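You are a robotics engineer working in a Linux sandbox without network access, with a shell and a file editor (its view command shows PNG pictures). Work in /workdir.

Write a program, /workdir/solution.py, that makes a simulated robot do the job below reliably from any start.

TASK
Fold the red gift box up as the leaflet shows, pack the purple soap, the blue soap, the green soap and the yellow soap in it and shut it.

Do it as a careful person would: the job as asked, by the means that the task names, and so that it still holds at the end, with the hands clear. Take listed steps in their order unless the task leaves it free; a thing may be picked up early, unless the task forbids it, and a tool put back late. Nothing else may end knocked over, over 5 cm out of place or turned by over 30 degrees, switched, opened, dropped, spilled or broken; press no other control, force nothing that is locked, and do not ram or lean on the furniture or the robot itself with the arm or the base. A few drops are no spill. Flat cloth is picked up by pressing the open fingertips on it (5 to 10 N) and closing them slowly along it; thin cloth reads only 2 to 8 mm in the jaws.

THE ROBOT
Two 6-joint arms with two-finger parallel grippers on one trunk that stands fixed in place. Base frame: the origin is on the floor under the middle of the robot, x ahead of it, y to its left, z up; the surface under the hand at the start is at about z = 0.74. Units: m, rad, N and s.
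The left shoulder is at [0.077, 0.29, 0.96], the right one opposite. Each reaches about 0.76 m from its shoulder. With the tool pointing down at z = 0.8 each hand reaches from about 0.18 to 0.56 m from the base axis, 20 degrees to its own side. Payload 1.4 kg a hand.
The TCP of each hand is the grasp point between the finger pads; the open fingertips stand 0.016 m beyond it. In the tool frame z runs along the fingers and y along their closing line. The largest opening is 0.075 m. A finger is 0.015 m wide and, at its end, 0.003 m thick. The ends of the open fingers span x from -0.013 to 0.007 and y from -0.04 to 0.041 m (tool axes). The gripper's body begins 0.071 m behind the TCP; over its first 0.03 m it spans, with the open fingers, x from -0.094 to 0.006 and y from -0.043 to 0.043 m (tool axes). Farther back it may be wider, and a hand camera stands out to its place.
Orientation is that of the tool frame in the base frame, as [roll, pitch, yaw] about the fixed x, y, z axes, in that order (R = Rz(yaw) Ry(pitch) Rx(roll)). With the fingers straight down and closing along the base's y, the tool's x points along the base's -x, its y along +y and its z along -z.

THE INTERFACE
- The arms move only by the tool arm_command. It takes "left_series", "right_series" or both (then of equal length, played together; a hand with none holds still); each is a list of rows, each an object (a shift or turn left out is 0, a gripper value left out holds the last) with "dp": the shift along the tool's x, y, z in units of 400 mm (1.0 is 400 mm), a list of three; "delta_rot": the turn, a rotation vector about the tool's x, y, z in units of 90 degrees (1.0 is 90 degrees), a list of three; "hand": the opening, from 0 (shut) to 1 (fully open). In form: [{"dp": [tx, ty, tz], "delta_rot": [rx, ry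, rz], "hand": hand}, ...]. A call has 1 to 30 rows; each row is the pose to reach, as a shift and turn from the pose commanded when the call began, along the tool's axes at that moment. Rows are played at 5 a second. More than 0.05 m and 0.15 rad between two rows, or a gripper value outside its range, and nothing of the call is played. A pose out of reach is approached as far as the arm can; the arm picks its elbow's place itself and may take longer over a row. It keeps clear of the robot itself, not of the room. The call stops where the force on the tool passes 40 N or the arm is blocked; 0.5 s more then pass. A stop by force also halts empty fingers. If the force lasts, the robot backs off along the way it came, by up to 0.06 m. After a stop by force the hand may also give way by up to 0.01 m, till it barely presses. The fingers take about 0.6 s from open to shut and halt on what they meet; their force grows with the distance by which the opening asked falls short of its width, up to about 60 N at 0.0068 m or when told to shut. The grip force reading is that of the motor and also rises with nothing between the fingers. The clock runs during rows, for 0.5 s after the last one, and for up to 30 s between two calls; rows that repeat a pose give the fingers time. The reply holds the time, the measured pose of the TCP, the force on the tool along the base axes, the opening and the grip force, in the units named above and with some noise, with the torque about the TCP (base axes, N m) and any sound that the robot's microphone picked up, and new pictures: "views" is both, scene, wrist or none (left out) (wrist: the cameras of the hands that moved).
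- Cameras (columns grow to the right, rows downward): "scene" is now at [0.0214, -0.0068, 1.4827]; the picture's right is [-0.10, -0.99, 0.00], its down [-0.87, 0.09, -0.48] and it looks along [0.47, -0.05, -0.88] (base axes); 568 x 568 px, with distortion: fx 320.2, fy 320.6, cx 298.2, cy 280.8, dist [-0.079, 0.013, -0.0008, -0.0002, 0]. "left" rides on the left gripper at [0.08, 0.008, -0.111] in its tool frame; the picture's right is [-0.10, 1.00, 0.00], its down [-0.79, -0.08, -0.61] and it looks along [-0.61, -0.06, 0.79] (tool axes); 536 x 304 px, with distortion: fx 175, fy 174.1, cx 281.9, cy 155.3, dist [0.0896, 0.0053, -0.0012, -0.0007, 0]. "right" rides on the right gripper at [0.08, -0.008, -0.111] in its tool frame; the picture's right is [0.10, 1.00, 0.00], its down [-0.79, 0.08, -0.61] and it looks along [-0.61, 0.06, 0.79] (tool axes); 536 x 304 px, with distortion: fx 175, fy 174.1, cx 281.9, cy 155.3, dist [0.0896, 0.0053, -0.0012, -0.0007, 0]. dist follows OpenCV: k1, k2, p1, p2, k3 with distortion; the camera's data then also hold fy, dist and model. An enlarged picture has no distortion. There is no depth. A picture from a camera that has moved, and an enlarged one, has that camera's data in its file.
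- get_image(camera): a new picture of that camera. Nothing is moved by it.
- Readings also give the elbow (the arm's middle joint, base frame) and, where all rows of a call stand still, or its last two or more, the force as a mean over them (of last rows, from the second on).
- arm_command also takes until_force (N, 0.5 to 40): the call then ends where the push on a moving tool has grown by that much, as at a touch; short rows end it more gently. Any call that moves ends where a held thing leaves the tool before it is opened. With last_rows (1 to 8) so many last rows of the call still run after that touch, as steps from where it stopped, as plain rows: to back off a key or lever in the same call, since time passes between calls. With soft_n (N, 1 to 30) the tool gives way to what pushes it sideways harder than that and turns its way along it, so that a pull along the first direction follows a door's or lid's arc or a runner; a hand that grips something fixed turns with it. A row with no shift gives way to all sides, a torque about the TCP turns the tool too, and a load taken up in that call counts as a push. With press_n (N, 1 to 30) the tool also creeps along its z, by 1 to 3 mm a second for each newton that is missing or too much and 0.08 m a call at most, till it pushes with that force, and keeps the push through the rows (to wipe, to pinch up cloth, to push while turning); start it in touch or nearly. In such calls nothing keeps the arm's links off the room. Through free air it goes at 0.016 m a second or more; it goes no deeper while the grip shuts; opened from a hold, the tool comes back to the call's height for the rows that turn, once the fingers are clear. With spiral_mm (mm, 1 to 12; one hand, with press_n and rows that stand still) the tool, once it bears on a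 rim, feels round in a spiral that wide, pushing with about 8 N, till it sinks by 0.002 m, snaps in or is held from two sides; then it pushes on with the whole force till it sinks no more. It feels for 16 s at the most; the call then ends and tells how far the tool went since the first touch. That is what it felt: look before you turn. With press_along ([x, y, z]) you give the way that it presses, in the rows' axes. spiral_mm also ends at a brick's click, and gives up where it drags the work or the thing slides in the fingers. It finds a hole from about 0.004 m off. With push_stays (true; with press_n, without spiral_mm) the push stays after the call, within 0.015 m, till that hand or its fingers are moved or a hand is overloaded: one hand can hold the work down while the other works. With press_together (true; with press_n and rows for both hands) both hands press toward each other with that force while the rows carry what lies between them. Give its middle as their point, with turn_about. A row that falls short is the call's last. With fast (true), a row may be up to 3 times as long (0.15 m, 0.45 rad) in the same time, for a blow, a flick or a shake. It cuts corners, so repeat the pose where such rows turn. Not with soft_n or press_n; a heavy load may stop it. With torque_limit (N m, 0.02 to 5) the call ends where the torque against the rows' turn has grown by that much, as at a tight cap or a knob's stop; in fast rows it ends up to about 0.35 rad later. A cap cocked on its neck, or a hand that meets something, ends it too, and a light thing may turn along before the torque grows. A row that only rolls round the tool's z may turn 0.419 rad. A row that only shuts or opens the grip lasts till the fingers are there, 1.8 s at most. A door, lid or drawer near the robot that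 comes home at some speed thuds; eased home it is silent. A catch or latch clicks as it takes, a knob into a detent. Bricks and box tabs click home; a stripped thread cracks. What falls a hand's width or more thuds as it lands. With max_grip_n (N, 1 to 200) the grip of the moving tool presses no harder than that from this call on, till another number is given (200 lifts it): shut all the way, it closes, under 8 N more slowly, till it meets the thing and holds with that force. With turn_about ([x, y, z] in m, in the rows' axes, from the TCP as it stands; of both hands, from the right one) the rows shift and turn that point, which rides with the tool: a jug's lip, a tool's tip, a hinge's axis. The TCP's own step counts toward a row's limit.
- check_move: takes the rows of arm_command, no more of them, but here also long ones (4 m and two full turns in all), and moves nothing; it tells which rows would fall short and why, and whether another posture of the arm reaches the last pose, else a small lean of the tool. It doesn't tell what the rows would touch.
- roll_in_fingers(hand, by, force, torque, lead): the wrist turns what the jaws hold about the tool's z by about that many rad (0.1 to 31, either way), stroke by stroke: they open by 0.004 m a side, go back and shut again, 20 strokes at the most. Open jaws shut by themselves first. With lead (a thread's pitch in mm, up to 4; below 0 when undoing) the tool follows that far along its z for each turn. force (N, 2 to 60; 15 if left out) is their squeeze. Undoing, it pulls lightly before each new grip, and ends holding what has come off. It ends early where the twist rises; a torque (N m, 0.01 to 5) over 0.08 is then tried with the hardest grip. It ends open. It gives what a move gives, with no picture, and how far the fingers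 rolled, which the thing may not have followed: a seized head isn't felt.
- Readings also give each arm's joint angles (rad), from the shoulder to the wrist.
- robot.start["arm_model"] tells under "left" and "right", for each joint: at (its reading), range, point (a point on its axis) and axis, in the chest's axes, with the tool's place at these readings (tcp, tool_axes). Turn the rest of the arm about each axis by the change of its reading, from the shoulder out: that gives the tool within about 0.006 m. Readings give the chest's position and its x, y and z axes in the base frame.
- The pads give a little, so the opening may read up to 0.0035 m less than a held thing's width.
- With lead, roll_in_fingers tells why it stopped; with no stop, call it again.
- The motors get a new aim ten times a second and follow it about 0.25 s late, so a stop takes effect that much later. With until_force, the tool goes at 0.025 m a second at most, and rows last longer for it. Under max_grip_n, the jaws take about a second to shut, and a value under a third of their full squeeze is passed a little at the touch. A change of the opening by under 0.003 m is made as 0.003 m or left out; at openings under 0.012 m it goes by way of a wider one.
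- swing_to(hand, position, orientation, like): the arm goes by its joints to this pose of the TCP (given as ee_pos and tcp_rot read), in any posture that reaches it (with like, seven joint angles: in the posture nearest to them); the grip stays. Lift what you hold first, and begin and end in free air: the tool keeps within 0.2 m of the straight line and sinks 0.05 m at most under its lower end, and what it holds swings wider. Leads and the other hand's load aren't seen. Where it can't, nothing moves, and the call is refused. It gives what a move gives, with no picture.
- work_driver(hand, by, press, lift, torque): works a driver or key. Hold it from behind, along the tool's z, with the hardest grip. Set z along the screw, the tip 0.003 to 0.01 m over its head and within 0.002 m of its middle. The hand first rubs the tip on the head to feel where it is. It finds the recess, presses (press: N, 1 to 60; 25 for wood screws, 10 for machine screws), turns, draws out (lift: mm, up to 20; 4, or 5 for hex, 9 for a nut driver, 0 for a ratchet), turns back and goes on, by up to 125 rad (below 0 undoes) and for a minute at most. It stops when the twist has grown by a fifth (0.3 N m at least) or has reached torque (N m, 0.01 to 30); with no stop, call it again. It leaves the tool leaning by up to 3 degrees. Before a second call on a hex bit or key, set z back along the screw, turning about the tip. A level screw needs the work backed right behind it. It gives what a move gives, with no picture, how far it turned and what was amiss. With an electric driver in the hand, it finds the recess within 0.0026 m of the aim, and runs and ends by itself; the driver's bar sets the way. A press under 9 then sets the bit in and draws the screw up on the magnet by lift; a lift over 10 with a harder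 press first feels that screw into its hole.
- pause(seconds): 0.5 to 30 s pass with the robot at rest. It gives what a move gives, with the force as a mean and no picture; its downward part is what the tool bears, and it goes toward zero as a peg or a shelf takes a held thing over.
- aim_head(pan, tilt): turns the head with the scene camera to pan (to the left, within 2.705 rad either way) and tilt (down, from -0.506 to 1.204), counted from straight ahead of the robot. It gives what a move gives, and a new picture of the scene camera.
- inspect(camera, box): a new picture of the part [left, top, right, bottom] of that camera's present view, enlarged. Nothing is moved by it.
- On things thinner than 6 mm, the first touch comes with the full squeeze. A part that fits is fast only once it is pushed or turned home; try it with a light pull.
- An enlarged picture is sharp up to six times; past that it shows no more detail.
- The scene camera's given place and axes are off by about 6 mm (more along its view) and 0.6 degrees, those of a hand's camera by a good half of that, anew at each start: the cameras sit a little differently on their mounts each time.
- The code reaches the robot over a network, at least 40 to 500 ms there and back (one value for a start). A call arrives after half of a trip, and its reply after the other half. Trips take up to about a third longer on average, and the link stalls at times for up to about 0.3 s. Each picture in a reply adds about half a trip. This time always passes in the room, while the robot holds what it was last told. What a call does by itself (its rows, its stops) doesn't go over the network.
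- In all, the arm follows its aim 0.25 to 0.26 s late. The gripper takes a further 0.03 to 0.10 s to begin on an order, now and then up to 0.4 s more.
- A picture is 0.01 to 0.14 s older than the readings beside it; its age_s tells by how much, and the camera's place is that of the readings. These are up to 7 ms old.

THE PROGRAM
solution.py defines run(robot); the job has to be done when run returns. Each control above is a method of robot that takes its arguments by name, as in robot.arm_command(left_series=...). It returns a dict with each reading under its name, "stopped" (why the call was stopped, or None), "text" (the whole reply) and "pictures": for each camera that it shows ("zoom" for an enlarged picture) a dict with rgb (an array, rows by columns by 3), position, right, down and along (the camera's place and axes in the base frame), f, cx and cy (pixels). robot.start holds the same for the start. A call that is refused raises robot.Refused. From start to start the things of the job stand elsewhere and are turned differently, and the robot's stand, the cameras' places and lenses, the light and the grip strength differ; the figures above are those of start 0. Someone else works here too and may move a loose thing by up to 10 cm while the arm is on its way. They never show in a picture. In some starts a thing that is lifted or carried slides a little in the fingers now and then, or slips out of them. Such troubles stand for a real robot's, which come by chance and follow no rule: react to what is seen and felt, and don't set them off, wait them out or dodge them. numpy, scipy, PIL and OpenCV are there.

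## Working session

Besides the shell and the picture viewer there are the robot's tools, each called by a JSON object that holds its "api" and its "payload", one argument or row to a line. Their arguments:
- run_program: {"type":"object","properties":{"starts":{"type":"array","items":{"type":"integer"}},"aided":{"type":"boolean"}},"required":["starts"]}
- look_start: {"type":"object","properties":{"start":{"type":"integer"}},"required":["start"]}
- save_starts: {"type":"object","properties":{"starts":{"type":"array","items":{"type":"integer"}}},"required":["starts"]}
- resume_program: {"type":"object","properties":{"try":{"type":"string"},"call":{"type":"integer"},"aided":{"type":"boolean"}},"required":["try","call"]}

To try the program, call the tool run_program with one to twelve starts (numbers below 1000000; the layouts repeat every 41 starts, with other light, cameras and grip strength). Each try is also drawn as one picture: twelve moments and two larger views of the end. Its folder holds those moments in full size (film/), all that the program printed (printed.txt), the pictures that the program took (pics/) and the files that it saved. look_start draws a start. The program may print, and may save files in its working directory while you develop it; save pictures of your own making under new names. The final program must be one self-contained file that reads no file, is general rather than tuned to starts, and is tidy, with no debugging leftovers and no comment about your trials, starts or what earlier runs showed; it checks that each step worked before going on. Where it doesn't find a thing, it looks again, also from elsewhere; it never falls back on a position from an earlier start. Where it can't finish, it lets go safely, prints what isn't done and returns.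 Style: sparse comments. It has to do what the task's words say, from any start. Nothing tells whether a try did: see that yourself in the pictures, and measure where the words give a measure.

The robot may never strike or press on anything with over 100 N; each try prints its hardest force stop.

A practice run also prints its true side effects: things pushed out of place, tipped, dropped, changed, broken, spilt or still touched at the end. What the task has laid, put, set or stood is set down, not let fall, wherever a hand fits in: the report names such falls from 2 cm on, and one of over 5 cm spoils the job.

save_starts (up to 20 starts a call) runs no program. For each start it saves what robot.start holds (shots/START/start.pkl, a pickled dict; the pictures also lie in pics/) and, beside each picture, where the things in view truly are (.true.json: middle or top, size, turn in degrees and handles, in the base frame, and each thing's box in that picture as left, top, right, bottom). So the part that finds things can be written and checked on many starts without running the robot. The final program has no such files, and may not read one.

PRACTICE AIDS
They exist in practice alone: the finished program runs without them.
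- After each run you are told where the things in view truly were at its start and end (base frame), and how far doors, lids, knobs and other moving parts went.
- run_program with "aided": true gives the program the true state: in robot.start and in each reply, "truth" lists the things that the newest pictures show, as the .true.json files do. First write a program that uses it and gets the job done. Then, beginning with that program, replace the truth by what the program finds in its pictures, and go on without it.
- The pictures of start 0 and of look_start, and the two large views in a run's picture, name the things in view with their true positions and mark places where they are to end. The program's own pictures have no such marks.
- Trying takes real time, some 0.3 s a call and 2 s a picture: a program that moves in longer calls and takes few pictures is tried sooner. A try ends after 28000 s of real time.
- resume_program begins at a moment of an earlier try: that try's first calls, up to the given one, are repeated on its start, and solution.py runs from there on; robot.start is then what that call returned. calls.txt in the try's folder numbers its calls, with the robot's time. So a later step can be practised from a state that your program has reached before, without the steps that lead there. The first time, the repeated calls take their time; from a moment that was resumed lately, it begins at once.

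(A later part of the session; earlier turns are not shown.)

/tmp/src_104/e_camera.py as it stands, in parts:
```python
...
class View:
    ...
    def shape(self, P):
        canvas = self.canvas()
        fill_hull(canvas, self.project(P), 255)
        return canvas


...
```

```bash
cd /workdir; sed -n 484,580p src/h_strokes.py; sed -n 440,490p runs/104_start205/log.txt | cut -c1-230
```

```text
    path.add(shifted(T, 0.025 * EY + 0.004 * UP), 0, X, steer=EVERY_WAY)
    if start < 25:
        path.add(shifted(T, 0.02 * EY), 0, X, -4 * UP, mark="table", times=2)
    path.add(shifted(T, 0.018 * EY), 0, X)
    path.add(shifted(T, 0.008 * EY), 0, X)
    for step in steps:
        path.add(*step, "deepest" if step is steps[-1] else None, steer=EVERY_WAY if step is steps[-1] else None)
    for T, _, X, _, _ in [s for s in steps[::-1] if s[2].angles["back"] > 25] or steps:
        path.add(T, 0, X)
    for out, up in ((0.02, 0), (0.045, 0.01), (0.07, 0.03), (0.07, 0.03)):
        path.add(shifted(T, out * EY + up * UP), 0, X)
    work = path.finish(["lid", "back", "flap"], 250, rng)
    return Job(work, pin(work, (-55, -25), (55, 35), 17, rng, -EX), ["back", "lid"], {"back": 25, "lid": 42})


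def shut_lid(box, name, rng):
    """One hand stands the back wall up by its top edge and slides on up the lid, bearing it down.
    The other backs the front wall and then pushes the flap in behind it."""
    names = ["back", "lid", "flap"]
    flip, first, last, tilt, along = every((1, -1), (56, 48), (12, 26, 40), TILTS, (-20, 0, 20))
    work = Path((first - 56) / 4 - np.abs(last - 26) / 14 - np.abs(tilt) / 14 - np.abs(along) / 15)
    back, lid = min(box.angles["back"], 60), min(box.angles["lid"], 50)

    def bear(back, lid, at, push, pull=0.0, away=0, flap=box.angles["flap"], **more):
        """The fingertips so far up the lid, pushing against it and pulling along it."""
        X = box.but({"back": back, "lid": lid, "flap": flap})
        T, touch = behind_lid(X, at, first + (last - first) * np.clip((at - 15) / 75, 0, 1), tilt, along, flip)
        work.add(shifted(T, away * np.ones(3)), 0, X, X.frames["lid"][:3, :3] @ [pull, 0, push], touch, **more)

    if back + lid < 55:
        get_under_lid(work, box, 70, first, tilt, along, flip)
        for out, up in ((0.02, 0.07), (0.03, 0.04), (0.035, 0.022)):
            bear(back, lid, 3, 0, away=out * EY + up * UP)
    else:
        bear(back, lid, 3, 0, away=0.08 * EY + 0.012 * UP)
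    bear(back, lid, 3, 0, away=0.04 * EY + 0.008 * UP)
    bear(back, lid, 3, 0, away=0.012 * EY, steer=EVERY_WAY)
    for share, at in ((0, 3), (0.2, 3), (0.4, 3), (0.6, 3), (0.78, 4), (0.92, 6), (1, 9)):
        bear(back + (90 - back) * share, lid + 4 * share, at, 1 + 3.2 * share ** 0.5, share)
    # A crease that has been bent before gives sooner.
    soft = np.clip((lid - 15) / 28, 0, 1)
    for at, early, late in ((15, 0.4, 0.08), (22, 0.55, 0.13), (30, 0.7, 0.2), (40, 0.82, 0.28), (52, 0.92, 0.4),
                            (66, 0.97, 0.6), (82, 1, 0.8), (100, 1, 1)):
        push = min(4.5, (150 - 50 * soft) / at + 0.5)
        bear(90, lid + (69 - lid) * (late + (early - late) * soft), at, push, 0.6 * push)
    bear(90, 69, 100, 1.3, 1, mark="deepest", steer=EVERY_WAY)
    backing = len(work.poses)
    for push, flap in ((1.3, 60), (1.3, 60), (1.3, 60), (1.3, 60), (1.3, 60), (1.8, 80), (2.6, 100), (3, 110), (3, 110)):
        bear(90, 69, 100, push, push / 2, flap=flap)
    for lid, push in ((73, 5), (77, 6), (81, 6), (84, 6), (84, 5), (84, 4), (84, 4), (88, 5), (91, 7), (91, 9), (91, 9)):
        bear(90, lid, 100, push, 0.3 * push, flap=186 - lid)
    for away in (0, 0.01 * UP, 0.02 * EY + 0.05 * UP):
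        bear(90, 90, 100, 0, away=away, flap=90)

    horn = leaning(rng, 8000, 48)
    P = SHUT_FINGERS @ np.swapaxes(horn, 1, 2)
    P -= P[..., 2].min(1)[:, None, None] * UP
    lead = [np.where(np.abs(P[..., 2] - z) < 0.004, P[..., 1], -1).max(1) for z in (0.003, 0.02, 0.038)]
    horn = horn[np.all([(-0.25 < slope) & (slope < 0) for slope in np.diff(lead, axis=0) / 0.0175], 0)]
    stop = turn([25 * DEG, 0, 0]) @ horn
    helper = Path(-np.abs(np.arcsin(horn[:, 0, 2])) * 4)

    def guide(R, y, z, push=0.0, above=0):
        P = SHUT_FINGERS[SHUT_FINGERS[:, 2] == 0] @ np.swapaxes(R, 1, 2)
        tip = box.point(0, y, z) - np.c_[np.zeros(len(R)), P[..., 1].max(1), P[..., 2].min(1)]
        helper.add(pose(tip, R), 0, work.boxes[len(helper.poses)], push * EY, tip + above * MM * UP)

    for y, z in ((-115, 50), (-100, 34), (-90, 32)):
        guide(stop, y, z)
    while len(helper.poses) < backing:
        guide(stop, -88.5, 32, max(0, -0.7 * work.loads[len(helper.poses)][0, 1] - 0.5))
    guide(stop, -105, 36)
    guide(stop, -120, 58)
    for y, push in ((-122, 0), (-108, 0), (-95, 0), (-84, 1.5), (-72, 3.5), (-64, 5), (-64, 5)):
        guide(horn, y, 57, push, 15)
    for y, push in ((-67, 5), (-70, 5), (-73, 5), (-75, 3), (-85, 0), (-105, 0)):
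        guide(horn, y, 57, push, 5)
    while len(helper.poses) < len(work.poses):
        guide(horn, -120, 70)
    return Job(work.finish(names, 250, rng), helper.finish(["flap", "lid"], 350, rng), names,
               {"back": 87.5, "lid": 94, "flap": 86})


STAGES = [(fold_side, ("side+", "side-")), (fold_ear, ("front ear+", "front ear-")), (raise_front, ("front",)),
          (roll_front, ("inner",)), (fold_ear, ("back ear+", "back ear-")), (fold_wing, ("wing+", "wing-")),
          (fold_flap, ("flap",)), (raise_lid, ("lid",)), (raise_back, ("back",)), (shut_lid, ("shut",))]
     665 18 deepest 90,69,65  w0 g45 e[-3 26 -19] L[0 -1 -1] x[0 0 0] F[-2 5 5] t-1 | e[-11 -15 16] F[1 -6 6] t-0
     666 18 deepest 90,69,65  w0 g44 e[-3 25 -19] L[0 -1 -1] x[-1 -7 -3] F[1 17 6] t-1 | e[-10 -7 20] F[2 -10 9] t-0
     667 18 deepest 90,69,65  w0 g44 e[-3 25 -19] L[0 -1 -1] x[-1 -7 -3] F[-2 12 9] t-1 | e[-10 -7 20] F[1 -12 8] t-0
     668 18 deepest 90,69,65  w0 g44 e[-3 25 -19] L[0 -1 -1] x[-1 -7 -3] F[1 17 7] t-1 | e[-10 -7 20] F[2 -10 9] t-0
     669 41  90,90,90  w0 g44 e[-3 0 -2] L[0 0 0] x[0 0 0] F[-2 -6 -2] t-1 | e[0 1 1] F[2 1 0] t-0
  box 674 344,233,-7 moved [ -40. -142.] 24.7 err [0. 0.] 0.0 [0.51, 0.09]  front 89 rim 84 inner 92 back 43 lid 44 flap 76 side+ 90 fe+ 90 be+ 91 wing+ 90 side- 89 fe- 90 be- 97 wing- 89
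CK 674 tow_box t=3554 clock=1460
   tow_box 344,233,-7 -> 262,70,-35
  box 679 268,72,-33 moved [-4. -6.] 2.3 err [0. 0.] 0.0 [0.05]  front 89 rim 84 inner 92 back 43 lid 44 flap 76 side+ 90 fe+ 90 be+ 90 wing+ 90 side- 89 fe- 90 be- 97 wing- 89
CK 679 before back t=3586 clock=1485
  job back right z [ 0.17 -0.73 -0.66] x [1.  0.1 0.1] p [ 0. 40.] | pin [  0. -95.] [-0.56  0.44 -0.7 ] from 43,44,76
     683 2  43,44,76  w0 g44 e[1 -2 2] L[0 0 0] x[0 0 0] F[1 2 4] t1 | e[1 0 -1] F[-4 -5 -2] t0
     STOP 684 19 19 right e[12 55 -33] L[[0.7437072888122196, 1.1854890518450152, -0.8552866049010588]] F[2 20 1] q[0.48 1.05 1.07 0.74 1.14 1.09] left e[-15 -41 -1] L[[-0.2548826318951533, -0.4062896440072951, 0.0]] F[-1 -15 0] q
  box 689 264,81,-35 moved [ 9. -5.] -1.9 err [0. 0.] 0.0 [0.05]  front 90 rim 84 inner 92 back 50 lid 50 flap 77 side+ 90 fe+ 90 be+ 90 wing+ 91 side- 88 fe- 90 be- 97 wing- 89
CK 689 before back t=3631 clock=1510
  job back right z [ 0.   -0.66 -0.75] x [-1.  0.  0.] p [ 0. 39.] | pin [  0. -95.] [-0.67  0.5  -0.54] from 50,50,77
     693 2  50,50,77  w0 g43 e[0 -1 2] L[0 0 0] x[0 0 0] F[0 1 3] t0 | e[0 1 -1] F[-2 -4 -2] t-2
     STOP 694 19 19 right e[1 67 -30] L[[0.7824355800316467, 1.160292802088057, -0.8552866049010587]] F[2 21 0] q[ 0.74  0.98  1.07  0.91  1.52 -1.74] left e[-11 -33 -7] L[[-0.2681555538407952, -0.39765441002673557, 0.0]] F[0 -11 
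  box 699 266,86,-38 moved [ 2. -5.] -3.1 err [0. 0.] 0.0 [0.04]  front 90 rim 84 inner 93 back 51 lid 50 flap 78 side+ 90 fe+ 90 be+ 90 wing+ 90 side- 89 fe- 90 be- 97 wing- 89
CK 699 before back t=3704 clock=1546
  job back right z [-0.34 -0.62 -0.71] x [ 0.9 -0.2 -0.3] p [ 0. 40.] | pin [  0. -95.] [-0.67  0.48 -0.57] from 51,50,78
     703 2  51,50,78  w0 g44 e[-1 0 1] L[0 0 0] x[0 0 0] F[0 1 1] t-1 | e[-1 2 -3] F[-2 -1 -1] t-3
     STOP 704 19 19 right e[2 67 -30] L[[0.8444352929203084, 1.1159811197092042, -0.8552866049010588]] F[1 16 2] q[0.72 1.   1.02 0.88 1.87 1.34] left e[-11 -30 -1] L[[-0.28940403457445113, -0.382467953744369, 0.0]] F[0 -9 2] q[-0
  box 709 268,92,-41 moved [ 2. -6.] -3.1 err [0. 0.] 0.0 [0.07]  front 91 rim 84 inner 93 back 50 lid 51 flap 78 side+ 89 fe+ 90 be+ 89 wing+ 89 side- 89 fe- 90 be- 97 wing- 89
CK 709 tow_box t=3758 clock=1575
   tow_box 268,92,-41 -> 262,70,-35
  box 714 266,71,-35 moved [-3. -3.] 0.6 err [0. 0.] 0.0 [0.07]  front 91 rim 85 inner 93 back 50 lid 50 flap 77 side+ 89 fe+ 90 be+ 89 wing+ 89 side- 89 fe- 90 be- 97 wing- 89
CK 714 before back t=3783 clock=1594
  job back right z [ 0.17 -0.73 -0.66] x [1.  0.1 0.1] p [ 0. 40.] | pin [  0. -95.] [-0.57  0.44 -0.69] from 50,50,77
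     718 2  50,50,77  w0 g44 e[0 0 -2] L[0 0 0] x[0 0 0] F[2 3 3] t-1 | e[0 2 -3] F[0 0 0] t-1
     STOP 719 19 19 right e[20 52 -30] L[[0.7790587434303312, 1.1625628145444749, -0.8552866049010589]] F[5 19 0] q[0.5  1.02 1.13 0.69 1.13 1.12] left e[-18 -42 0] L[[-0.2669982477159651, -0.3984323864672389, 0.0]] F[-3 -15 1] q[
  box 724 259,86,-47 moved [16. -5.] -12.0 err [0. 0.] 0.0 [0.04]  front 90 rim 85 inner 93 back 51 lid 50 flap 77 side+ 89 fe+ 90 be+ 90 wing+ 89 side- 89 fe- 90 be- 97 wing- 90
CK 724 tow_box t=3829 clock=1620
   tow_box 259,86,-47 -> 262,70,-35
  box 729 263,72,-35 moved [ 1. -3.] -0.2 err [0. 0.] 0.0 [0.06]  front 90 rim 86 inner 94 back 50 lid 49 flap 76 side+ 90 fe+ 90 be+ 90 wing+ 91 side- 89 fe- 90 be- 97 wing- 90
CK 729 before back t=3856 clock=1636
  job back right z [ 0.   -0.66 -0.75] x [-1.  0.  0.] p [ 0. 39.] | pin [  0. -95.] [-0.69  0.5  -0.52] from 50,49,76
     733 2  50,49,76  w0 g44 e[0 -1 3] L[0 0 0] x[0 0 0] F[1 3 3] t1 | e[0 0 -2] F[-3 -3 0] t-1
     STOP 734 19 19 right e[2 65 -27] L[[0.7955391587657662, 1.1513480231220588, -0.8552866049010586]] F[1 17 0] q[ 0.73  0.95  1.11  0.89  1.51 -1.74] left e[-11 -33 -7] L[[-0.2726463994802562, -0.3945888641609484, 0.0]] F[0 -11 
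## FAILED there is no clear way for the right hand
Traceback (most recent call last):
  File "solution.py", line 2866, in run
    try: MAIN(s); brief('DONE')
         ~~~~^^^
  File "solution.py", line 2874, in <lambda>
    CHUNK=99; LOOK_AWAY=False; WATCH=1; ALSO=[]; MAIN=lambda s:do_the_job(s)
                                                               ~~~~~~~~~~^^^
  File "solution.py", line 2686, in do_the_job
    fold(rig, "shut", jobs, plan)
    ~~~~^^^^^^^^^^^^^^^^^^^^^^^^^
  File "solution.py", line 2666, in fold
```

```bash
cd /workdir; sed -n 335,356p runs/104_start217/log.txt | cut -c1-230; ls runs/104_start205 runs/104_start205/film | head -40; ls runs/104_start205/pics | tail -40 | tr '\n' ' '; cat dev/obs.py
```

```text
     off [-2. -1. -4.] -1
CK 491 before back t=3055 clock=1084
  job back right z [ 0.   -0.66 -0.75] x [1. 0. 0.] p [ 0. 39.] | pin [  0. -91.] [ 0.01  0.81 -0.58] from 17,47,59
     495 2  17,47,59  w0 g38 e[2 -2 1] L[0 0 0] x[0 0 0] F[-4 1 -2] t1 | e[0 0 0] F[2 -1 3] t1
     496 18 deepest 90,69,59  w0 g38 e[-2 -2 2] L[0 -1 -1] x[0 0 0] F[4 1 0] t0 | e[-1 0 1] F[-1 -1 1] t1
     497 41  90,90,90  w0 g39 e[0 -1 2] L[0 0 0] x[0 0 0] F[-5 -1 -1] t0 | e[-1 -2 -1] F[2 0 -1] t1
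  box 500 143,33,23 moved [2. 2.] 1.0 err [0. 0.] 0.0 [0.04]  front 89 rim 86 inner 95 back 44 lid 51 flap 31 side+ 89 fe+ 90 be+ 90 wing+ 89 side- 90 fe- 90 be- 89 wing- 86
CK 500 before back t=3099 clock=1112
  job back right z [ 0.   -0.66 -0.75] x [1. 0. 0.] p [ 0. 39.] | pin [  0. -92.] [-0.    0.74 -0.67] from 44,51,31
     504 2  44,50,31  w0 g38 e[-2 1 -2] L[0 0 0] x[0 0 0] F[-4 2 -2] t0 | e[0 1 0] F[1 -1 2] t0
     505 18 deepest 90,69,31  w0 g38 e[1 -4 3] L[0 -1 -1] x[0 0 0] F[2 0 1] t2 | e[0 0 0] F[0 0 1] t0
     506 41  90,90,90  w0 g39 e[4 -1 -1] L[0 0 0] x[0 0 0] F[1 0 -1] t2 | e[-1 0 -1] F[0 0 -1] t0
  box 509 148,18,24 moved [ 2. 16.] 1.0 err [0. 0.] 0.0 [0.14]  front 89 rim 86 inner 95 back 54 lid 44 side+ 90 fe+ 90 be+ 89 wing+ 87 side- 89 fe- 90 be- 90 wing- 88
CK 509 before back t=3147 clock=1138
  job back right z [-0.34 -0.62 -0.71] x [ 0.9 -0.2 -0.3] p [ 0. 40.] | pin [  0. -91.] [-0.    0.76 -0.65] from 54,44,0
     513 2  54,44,0  w0 g38 e[1 1 -3] L[0 0 0] x[0 0 0] F[-2 2 -1] t-2 | e[1 0 2] F[1 -1 2] t-1
     514 18 deepest 90,69,0  w0 g39 e[2 -4 0] L[0 -1 -1] x[0 0 0] F[1 1 0] t1 | e[0 0 -1] F[-1 0 -2] t-1
     515 41  90,90,90  w0 g38 e[0 -3 -2] L[0 0 0] x[0 0 0] F[0 1 -3] t1 | e[-1 -1 0] F[1 0 0] t-1
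  box 518 159,3,23 moved [-5. 18.] -1.4 err [0. 0.] 0.0 [0.16]  front 89 rim 86 inner 95 back 51 lid 50 side+ 89 fe+ 90 be+ 89 wing+ 88 side- 90 fe- 90 be- 89 wing- 89
CK 518 before back t=3195 clock=1162
  job back right z [-0.5  -0.57 -0.65] x [ 0.9 -0.3 -0.4] p [ 0. 41.] | pin [  0. -93.] [ 0.01  0.71 -0.71] from 51,50,0
     522 2  51,50,0  w0 g37 e[1 -1 1] L[0 0 0] x[0 0 0] F[-3 2 -3] t0 | e[2 1 1] F[0 -1 2] t1
runs/104_start205:
calls.txt
ck106.pkl
ck138.pkl
ck143.pkl
ck174.pkl
ck188.pkl
ck194.pkl
ck204.pkl
ck215.pkl
ck220.pkl
ck234.pkl
ck239.pkl
ck266.pkl
ck346.pkl
ck361.pkl
ck380.pkl
ck403.pkl
ck417.pkl
ck434.pkl
ck439.pkl
ck472.pkl
ck503.pkl
ck530.pkl
ck540.pkl
ck550.pkl
ck563.pkl
ck578.pkl
ck59.pkl
ck591.pkl
ck604.pkl
ck617.pkl
ck628.pkl
ck638.pkl
ck650.pkl
ck660.pkl
ck674.pkl
ck679.pkl
ck689.pkl
ck699.pkl
718_zoom.json 718_zoom.png 728_zoom.json 728_zoom.png 729_scene.json 729_scene.png 730_zoom.json 730_zoom.png 732_zoom.json 732_zoom.png 735_zoom.json 735_zoom.png 738_zoom.json 738_zoom.png 745_zoom.json 745_zoom.png 748_zoom.json 748_zoom.png 756_zoom.json 756_zoom.png 759_zoom.json 759_zoom.png 766_zoom.json 766_zoom.png 768_zoom.json 768_zoom.png 771_zoom.json 771_zoom.png 774_zoom.json 774_zoom.png 781_zoom.json 781_zoom.png 784_zoom.json 784_zoom.png 787_zoom.json 787_zoom.png 790_zoom.json 790_zoom.png 795_scene.json 795_scene.png exec(open('/workdir/dev/lay.py').read().split("if __name__")[0])
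NAMES={'right side':'side+','left side':'side-','right front ear':'front ear+','left front ear':'front ear-','right back ear':'back ear+','left back ear':'back ear-','front wall':'front','wall top':'rim','inner wall':'inner','back wall':'back','lid':'lid','right lid wing':'wing+','left lid wing':'wing-','lid flap':'flap'}
short=lambda n:n.replace('front ear','fe').replace('back ear','be')
def obs(run):
    O=pickle.load(open(glob.glob(f'/workdir/runs/{run}/obs.pkl')[0],'rb'))
    for o in O:
        o['pic']['rgb']=cv2.imdecode(np.frombuffer(o['pic']['png'],np.uint8),1)[:,:,::-1].copy()
        T={t['name'][13:] or 'box':t for t in o['truth'] or [] if t['name'].startswith('red')}; o['A']={NAMES[k]:v['now'] for k,v in T.items() if k in NAMES}
        o['T']=lying(*T['box']['centre'][:2],T['box']['yaw']*DEG) if 'box' in T else None
    return O
def sheet(ims,cols,w,path='/workdir/pics/m.png'):
    ims=[cv2.resize(np.uint8(im),(w,int(im.shape[0]*w/im.shape[1])),interpolation=cv2.INTER_AREA) for im in ims]; h=max(i.shape[0] for i in ims); ims=[np.pad(i,((0,h-i.shape[0]),(0,0),(0,0))) for i in ims]
    ims+=[0*ims[0]]*(-len(ims)%cols); cv2.imwrite(path,np.vstack([np.hstack(ims[i:i+cols]) for i in range(0,len(ims),cols)])[:,:,::-1])
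```

```bash
cd /workdir; sed -n '628,640p' runs/104_start205/calls.txt | cut -c1-160; ls runs/104_start205/film runs/104_start205/pics | tr '\n' ' ' | cut -c1-2500; echo; ls runs/104_start217/pics | tail -50 | tr '\n' ' '; echo; sed -n '491,502p' runs/104_start217/calls.txt | cut -c1-160; tail -25 runs/104_start205/log.txt | cut -c1-200
```

```text
628 1330.5 s inspect
629 1335.3 s arm_command
630 1338.1 s arm_command
631 1338.3 s inspect
632 1339.6 s arm_command
633 1343.6 s arm_command
634 1345.7 s arm_command
635 1347.7 s arm_command
636 1352.2 s arm_command
637 1356.0 s arm_command
638 1356.2 s inspect
639 1362.9 s arm_command
640 1369.1 s arm_command
runs/104_start205/film: 00_0s.png 01_37s.png 02_96s.png 03_187s.png 04_290s.png 05_464s.png 06_713s.png 07_886s.png 08_1092s.png 09_1284s.png 10_1463s.png 11_1663s.png  runs/104_start205/pics: 000_left.json 000_left.png 000_right.json 000_right.png 000_scene.json 000_scene.png 009_scene.json 009_scene.png 010_zoom.json 010_zoom.png 013_zoom.json 013_zoom.png 015_scene.json 015_scene.png 016_zoom.json 016_zoom.png 017_left.json 017_left.png 020_left.json 020_left.png 022_left.json 022_left.png 024_left.json 024_left.png 027_left.json 027_left.png 029_left.json 029_left.png 032_left.json 032_left.png 034_left.json 034_left.png 037_left.json 037_left.png 039_left.json 039_left.png 042_left.json 042_left.png 044_zoom.json 044_zoom.png 045_right.json 045_right.png 048_right.json 048_right.png 050_right.json 050_right.png 053_right.json 053_right.png 055_right.json 055_right.png 057_right.json 057_right.png 060_right.json 060_right.png 063_right.json 063_right.png 065_right.json 065_right.png 068_right.json 068_right.png 070_right.json 070_right.png 073_zoom.json 073_zoom.png 076_left.json 076_left.png 086_zoom.json 086_zoom.png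 087_zoom.json 087_zoom.png 088_scene.json 088_scene.png 089_zoom.json 089_zoom.png 091_left.json 091_left.png 100_zoom.json 100_zoom.png 101_zoom.json 101_zoom.png 102_scene.json 102_scene.png 103_zoom.json 103_zoom.png 105_left.json 105_left.png 107_left.json 107_left.png 116_zoom.json 116_zoom.png 117_zoom.json 117_zoom.png 129_zoom.json 129_zoom.png 132_zoom.json 132_zoom.png 164_zoom.json 164_zoom.png 165_zoom.json 165_zoom.png 167_zoom.json 167_zoom.png 171_zoom.json 171_zoom.png 174_zoom.json 174_zoom.png 204_zoom.json 204_zoom.png 205_zoom.json 205_zoom.png 209_zoom.json 209_zoom.png 220_zoom.json 220_zoom.png 221_zoom.json 221_zoom.png 223_zoom.json 223_zoom.png 228_zoom.json 228_zoom.png 231_left.json 231_left.png 238_zoom.json 238_zoom.png 239_zoom.json 239_zoom.png 242_left.json 242_left.png 250_zoom.json 250_zoom.png 251_zoom.json 251_zoom.png 254_zoom.json 254_zoom.png 257_zoom.json 257_zoom.png 260_zoom.json 260_zoom.png 271_zoom.json 271_zoom.png 272_zoom.json 272_zoom.png 274_zoom.json 274_zoom.png 278_zoom.json 278_zoom.png 281_zoom.json 281_zoom.png 305_zoom.json 305_zoom.png 306_zoom.json 306_zoom.png 310_zoom.json 310_zoom.png 389_zoom.json 389_zoom.png 390_zoom.json 390_zoom.png 394_zoom.json 394_zoom.png 405_zoom.json 405_zoom.png 406_zoom.json 406_zoom.png 410_zoom.json 410_zoom.png 425_zoom.json 425_zoom.png 426_z

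529_zoom.json 529_zoom.png 531_left.json 531_left.png 533_left.json 533_left.png 538_zoom.json 538_zoom.png 543_zoom.json 543_zoom.png 544_zoom.json 544_zoom.png 547_zoom.json 547_zoom.png 553_zoom.json 553_zoom.png 556_zoom.json 556_zoom.png 563_zoom.json 563_zoom.png 566_zoom.json 566_zoom.png 572_zoom.json 572_zoom.png 575_zoom.json 575_zoom.png 581_zoom.json 581_zoom.png 585_zoom.json 585_zoom.png 591_zoom.json 591_zoom.png 594_zoom.json 594_zoom.png 600_zoom.json 600_zoom.png 603_zoom.json 603_zoom.png 610_zoom.json 610_zoom.png 613_zoom.json 613_zoom.png 619_zoom.json 619_zoom.png 622_zoom.json 622_zoom.png 629_zoom.json 629_zoom.png 630_scene.json 630_scene.png 
491 1085.5 s inspect
492 1091.8 s arm_command
493 1094.5 s arm_command
494 1094.8 s inspect
495 1096.2 s arm_command
496 1100.2 s arm_command
497 1106.0 s arm_command
498 1109.5 s arm_command
499 1111.8 s arm_command
500 1112.0 s inspect
501 1117.5 s arm_command
502 1120.3 s arm_command
    see_box(rig, earlier)
    ~~~~~~~^^^^^^^^^^^^^^
  File "solution.py", line 2712, in <lambda>
    g=lambda *a,**k:f(old,*a,**k)
                    ~^^^^^^^^^^^^
  File "solution.py", line 2764, in _
    try: old(s,names)
         ~~~^^^^^^^^^
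  File "solution.py", line 2712, in <lambda>
    g=lambda *a,**k:f(old,*a,**k)
                    ~^^^^^^^^^^^^
  File "solution.py", line 2750, in _
    try: return old(s,*a)
                ~~~^^^^^^
  File "solution.py", line 1829, in see_box
    rig.stand_aside()
    ~~~~~~~~~~~~~~~^^
  File "solution.py", line 1068, in stand_aside
    self.travel(hand, poses[best])
    ~~~~~~~~~~~^^^^^^^^^^^^^^^^^^^
  File "solution.py", line 1047, in travel
    raise Failed(f"there is no clear way for the {hand} hand")
<run_path>.Failed: there is no clear way for the right hand

CK 736 end t=3898 clock=1656
```

```bash
cd /workdir; export OMP_NUM_THREADS=1; cat > /tmp/v1.py <<'E'
import cv2,glob,numpy as np,re,json
def sheet(ims,cols,w,path):
    ims=[cv2.resize(im,(w,int(im.shape[0]*w/im.shape[1])),interpolation=cv2.INTER_AREA) for im in ims]; h=max(i.shape[0] for i in ims); ims=[np.pad(i,((0,h-i.shape[0]),(0,0),(0,0))) for i in ims]
    ims+=[0*ims[0]]*(-len(ims)%cols); cv2.imwrite(path,np.vstack([np.hstack(ims[i:i+cols]) for i in range(0,len(ims),cols)]))
def z(run): return sorted(glob.glob(f'/workdir/runs/{run}/pics/*_zoom.png'))
a=z('104_start205'); print([f[-12:-9] for f in a[-26:]])
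b=z('104_start217'); print([f[-12:-9] for f in b[-26:]])
c=z('104_start212'); print([f[-12:-9] for f in c[-10:]])
def lab(f):
    im=cv2.imread(f); cv2.putText(im,f[-21:-18]+' '+f[-12:-9],(10,40),0,1.2,(0,255,255),3); return im
sheet([lab(f) for f in a[-22:-18]+c[-7:-3]+b[-21:-17]],4,480,'/workdir/pics/m.png')
E
python /tmp/v1.py; grep -n "box \|offset\|carry\|soap" runs/104_start205/log.txt | sed -n '30,70p' | cut -c1-120
```

```text
['682', '685', '692', '695', '704', '705', '708', '715', '718', '728', '730', '732', '735', '738', '745', '748', '756', '759', '766', '768', '771', '774', '781', '784', '787', '790']
['516', '517', '524', '528', '529', '538', '543', '544', '547', '553', '556', '563', '566', '572', '575', '581', '585', '591', '594', '600', '603', '610', '613', '619', '622', '629']
['567', '568', '571', '574', '577', '584', '587', '596', '599', '607']
112:   tow_box 124,-125,-44 -> 95,-125,23
113:  box 194 103,-129,21 moved [-6.  6.] -1.3 err [0. 0.] 0.0 [0.02]  side+ 78 fe+ 73 be+ -37 side- 84 fe- -35 be- -36
115:CK 194 carry t=1466 clock=408
116:     offset [-1. -4.] 0
117:  carry yellow left 44,136,-11 -> 242,239,82 leans 0 0 tip 0
118:  box 203 103,-130,21 moved [0. 0.] 0.0 err [0. 0.] 0.0 [0.01]  side+ 78 fe+ 72 be+ -37 side- 84 fe- -35 be- -36
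119:  soap yellow 246,230,-97 moved 10 err [-114. -993.    0.] 0 []
122:CK 204 carry t=1551 clock=458
123:     offset [ 2. -2.] -2
124:  carry blue left 148,142,-13 -> 342,239,18 leans 21 21 tip 0
125:  box 214 103,-129,21 moved [-0. -0.] -0.0 err [0. 0.] 0.0 [0.01]  side+ 78 fe+ 72 be+ -37 side- 84 fe- -35 be- -36
128:CK 215 tow_box t=1615 clock=484
129:   tow_box 103,-129,21 -> 95,-84,23
130:  box 220 97,-86,22 moved [-1.  3.] -0.4 err [0. 0.] 0.0 [0.01]  side+ 78 fe+ 73 be+ -34 side- 85 fe- -35 be- -36
140:  box 233 97,-87,22 moved [0. 0.] -0.1 err [0. 0.] 0.0 [0.01]  side+ 82 fe+ 72 be+ -35 side- 82 fe- 79 be- -36
141:CK 234 tow_box t=1718 clock=528
142:   tow_box 97,-87,22 -> 145,-129,-34
143:  box 239 148,-131,-34 moved [-3. -0.] 0.0 err [0. 0.] 0.0 [0.01]  side+ 82 fe+ 72 be+ -36 side- 81 fe- 78 be- -36
166:  box 265 147,-132,-34 moved [-0.  1.] -0.1 err [0. 0.] 0.0 [0.01]  front 40 rim 6 inner 14 side+ 77 fe+ 72 be+ -36 
216:  box 345 142,-135,-37 moved [2. 6.] -3.3 err [0. 0.] 0.0 [0.03]  front 50 rim 50 inner 65 side+ 85 fe+ 88 be+ -35 s
225:  box 360 142,-135,-37 moved [ 0. -0.] 0.0 err [0. 0.] 0.0 [0.02]  front 50 rim 50 inner 65 side+ 85 fe+ 88 be+ -35 
238:  box 379 142,-134,-37 moved [ 1. -0.] -0.0 err [0. 0.] 0.0 [0.03]  front 50 rim 48 inner 64 side+ 85 fe+ 87 be+ -36
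256:  box 402 141,-134,-37 moved [ 1. -0.] -0.0 err [0. 0.] 0.0 [0.03]  front 89 rim 85 inner 93 side+ 89 fe+ 90 be+ -36
266:  box 416 141,-134,-37 moved [0. 0.] -0.0 err [0. 0.] 0.0 [0.02]  front 89 rim 86 inner 94 side+ 89 fe+ 90 be+ 89 si
279:  box 433 142,-134,-37 moved [-0. -1.] 0.2 err [0. 0.] 0.0 [0.01]  front 89 rim 84 inner 92 side+ 89 fe+ 90 be+ 88 s
280:CK 434 tow_box t=2590 clock=941
281:   tow_box 142,-134,-37 -> 245,51,-34
282:  box 439 250,46,-34 moved [-6.  1.] -0.1 err [0. 0.] 0.0 [0.02]  front 88 rim 84 inner 93 side+ 90 fe+ 90 be+ 89 si
311:  box 471 250,46,-34 moved [-1. -0.] 0.1 err [0. 0.] 0.0 [0.03]  front 88 rim 84 inner 93 side+ 89 fe+ 90 be+ 90 win
338:  box 502 249,46,-34 moved [1. 0.] -0.0 err [0. 0.] 0.0 [0.04]  front 87 rim 84 inner 92 side+ 90 fe+ 90 be+ 91 wing
361:  box 529 250,48,-34 moved [ 0. -2.] 0.1 err [0. 0.] 0.0 [0.03]  front 88 rim 84 inner 92 flap 61 side+ 90 fe+ 90 be
367:  box 539 262,70,-35 moved [  3. -25.] -1.5 err [0. 0.] 0.0 [0.01]  front 89 rim 84 inner 92 lid 25 flap 60 side+ 90
369:CK 540 carry t=3002 clock=1155
370:     offset [5. 3.] -1
371:  carry yellow left 245,230,-97 -> 42,139,170 leans 0 0 tip 0
372:  box 549 262,70,-35 moved [ 0. -1.] 0.0 err [0. 0.] 0.0 [0.01]  front 89 rim 84 inner 92 lid 25 flap 60 side+ 90 fe
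373:  soap yellow 47,135,-10 moved 6 err [ 987. -162.    0.] 0 []
384:  box 562 268,86,-29 moved [  2. -17.] 6.5 err [0. 0.] 0.0 [0.01]  front 89 rim 84 inner 92 back 16 lid 37 flap 63 s
395:  box 577 268,86,-29 moved [-0. -0.] 0.1 err [0. 0.] 0.0 [0.01]  front 89 rim 84 inner 92 back 27 lid 42 flap 64 sid
396:CK 578 carry t=3139 clock=1238
397:     offset [-0.  6.] -0
```

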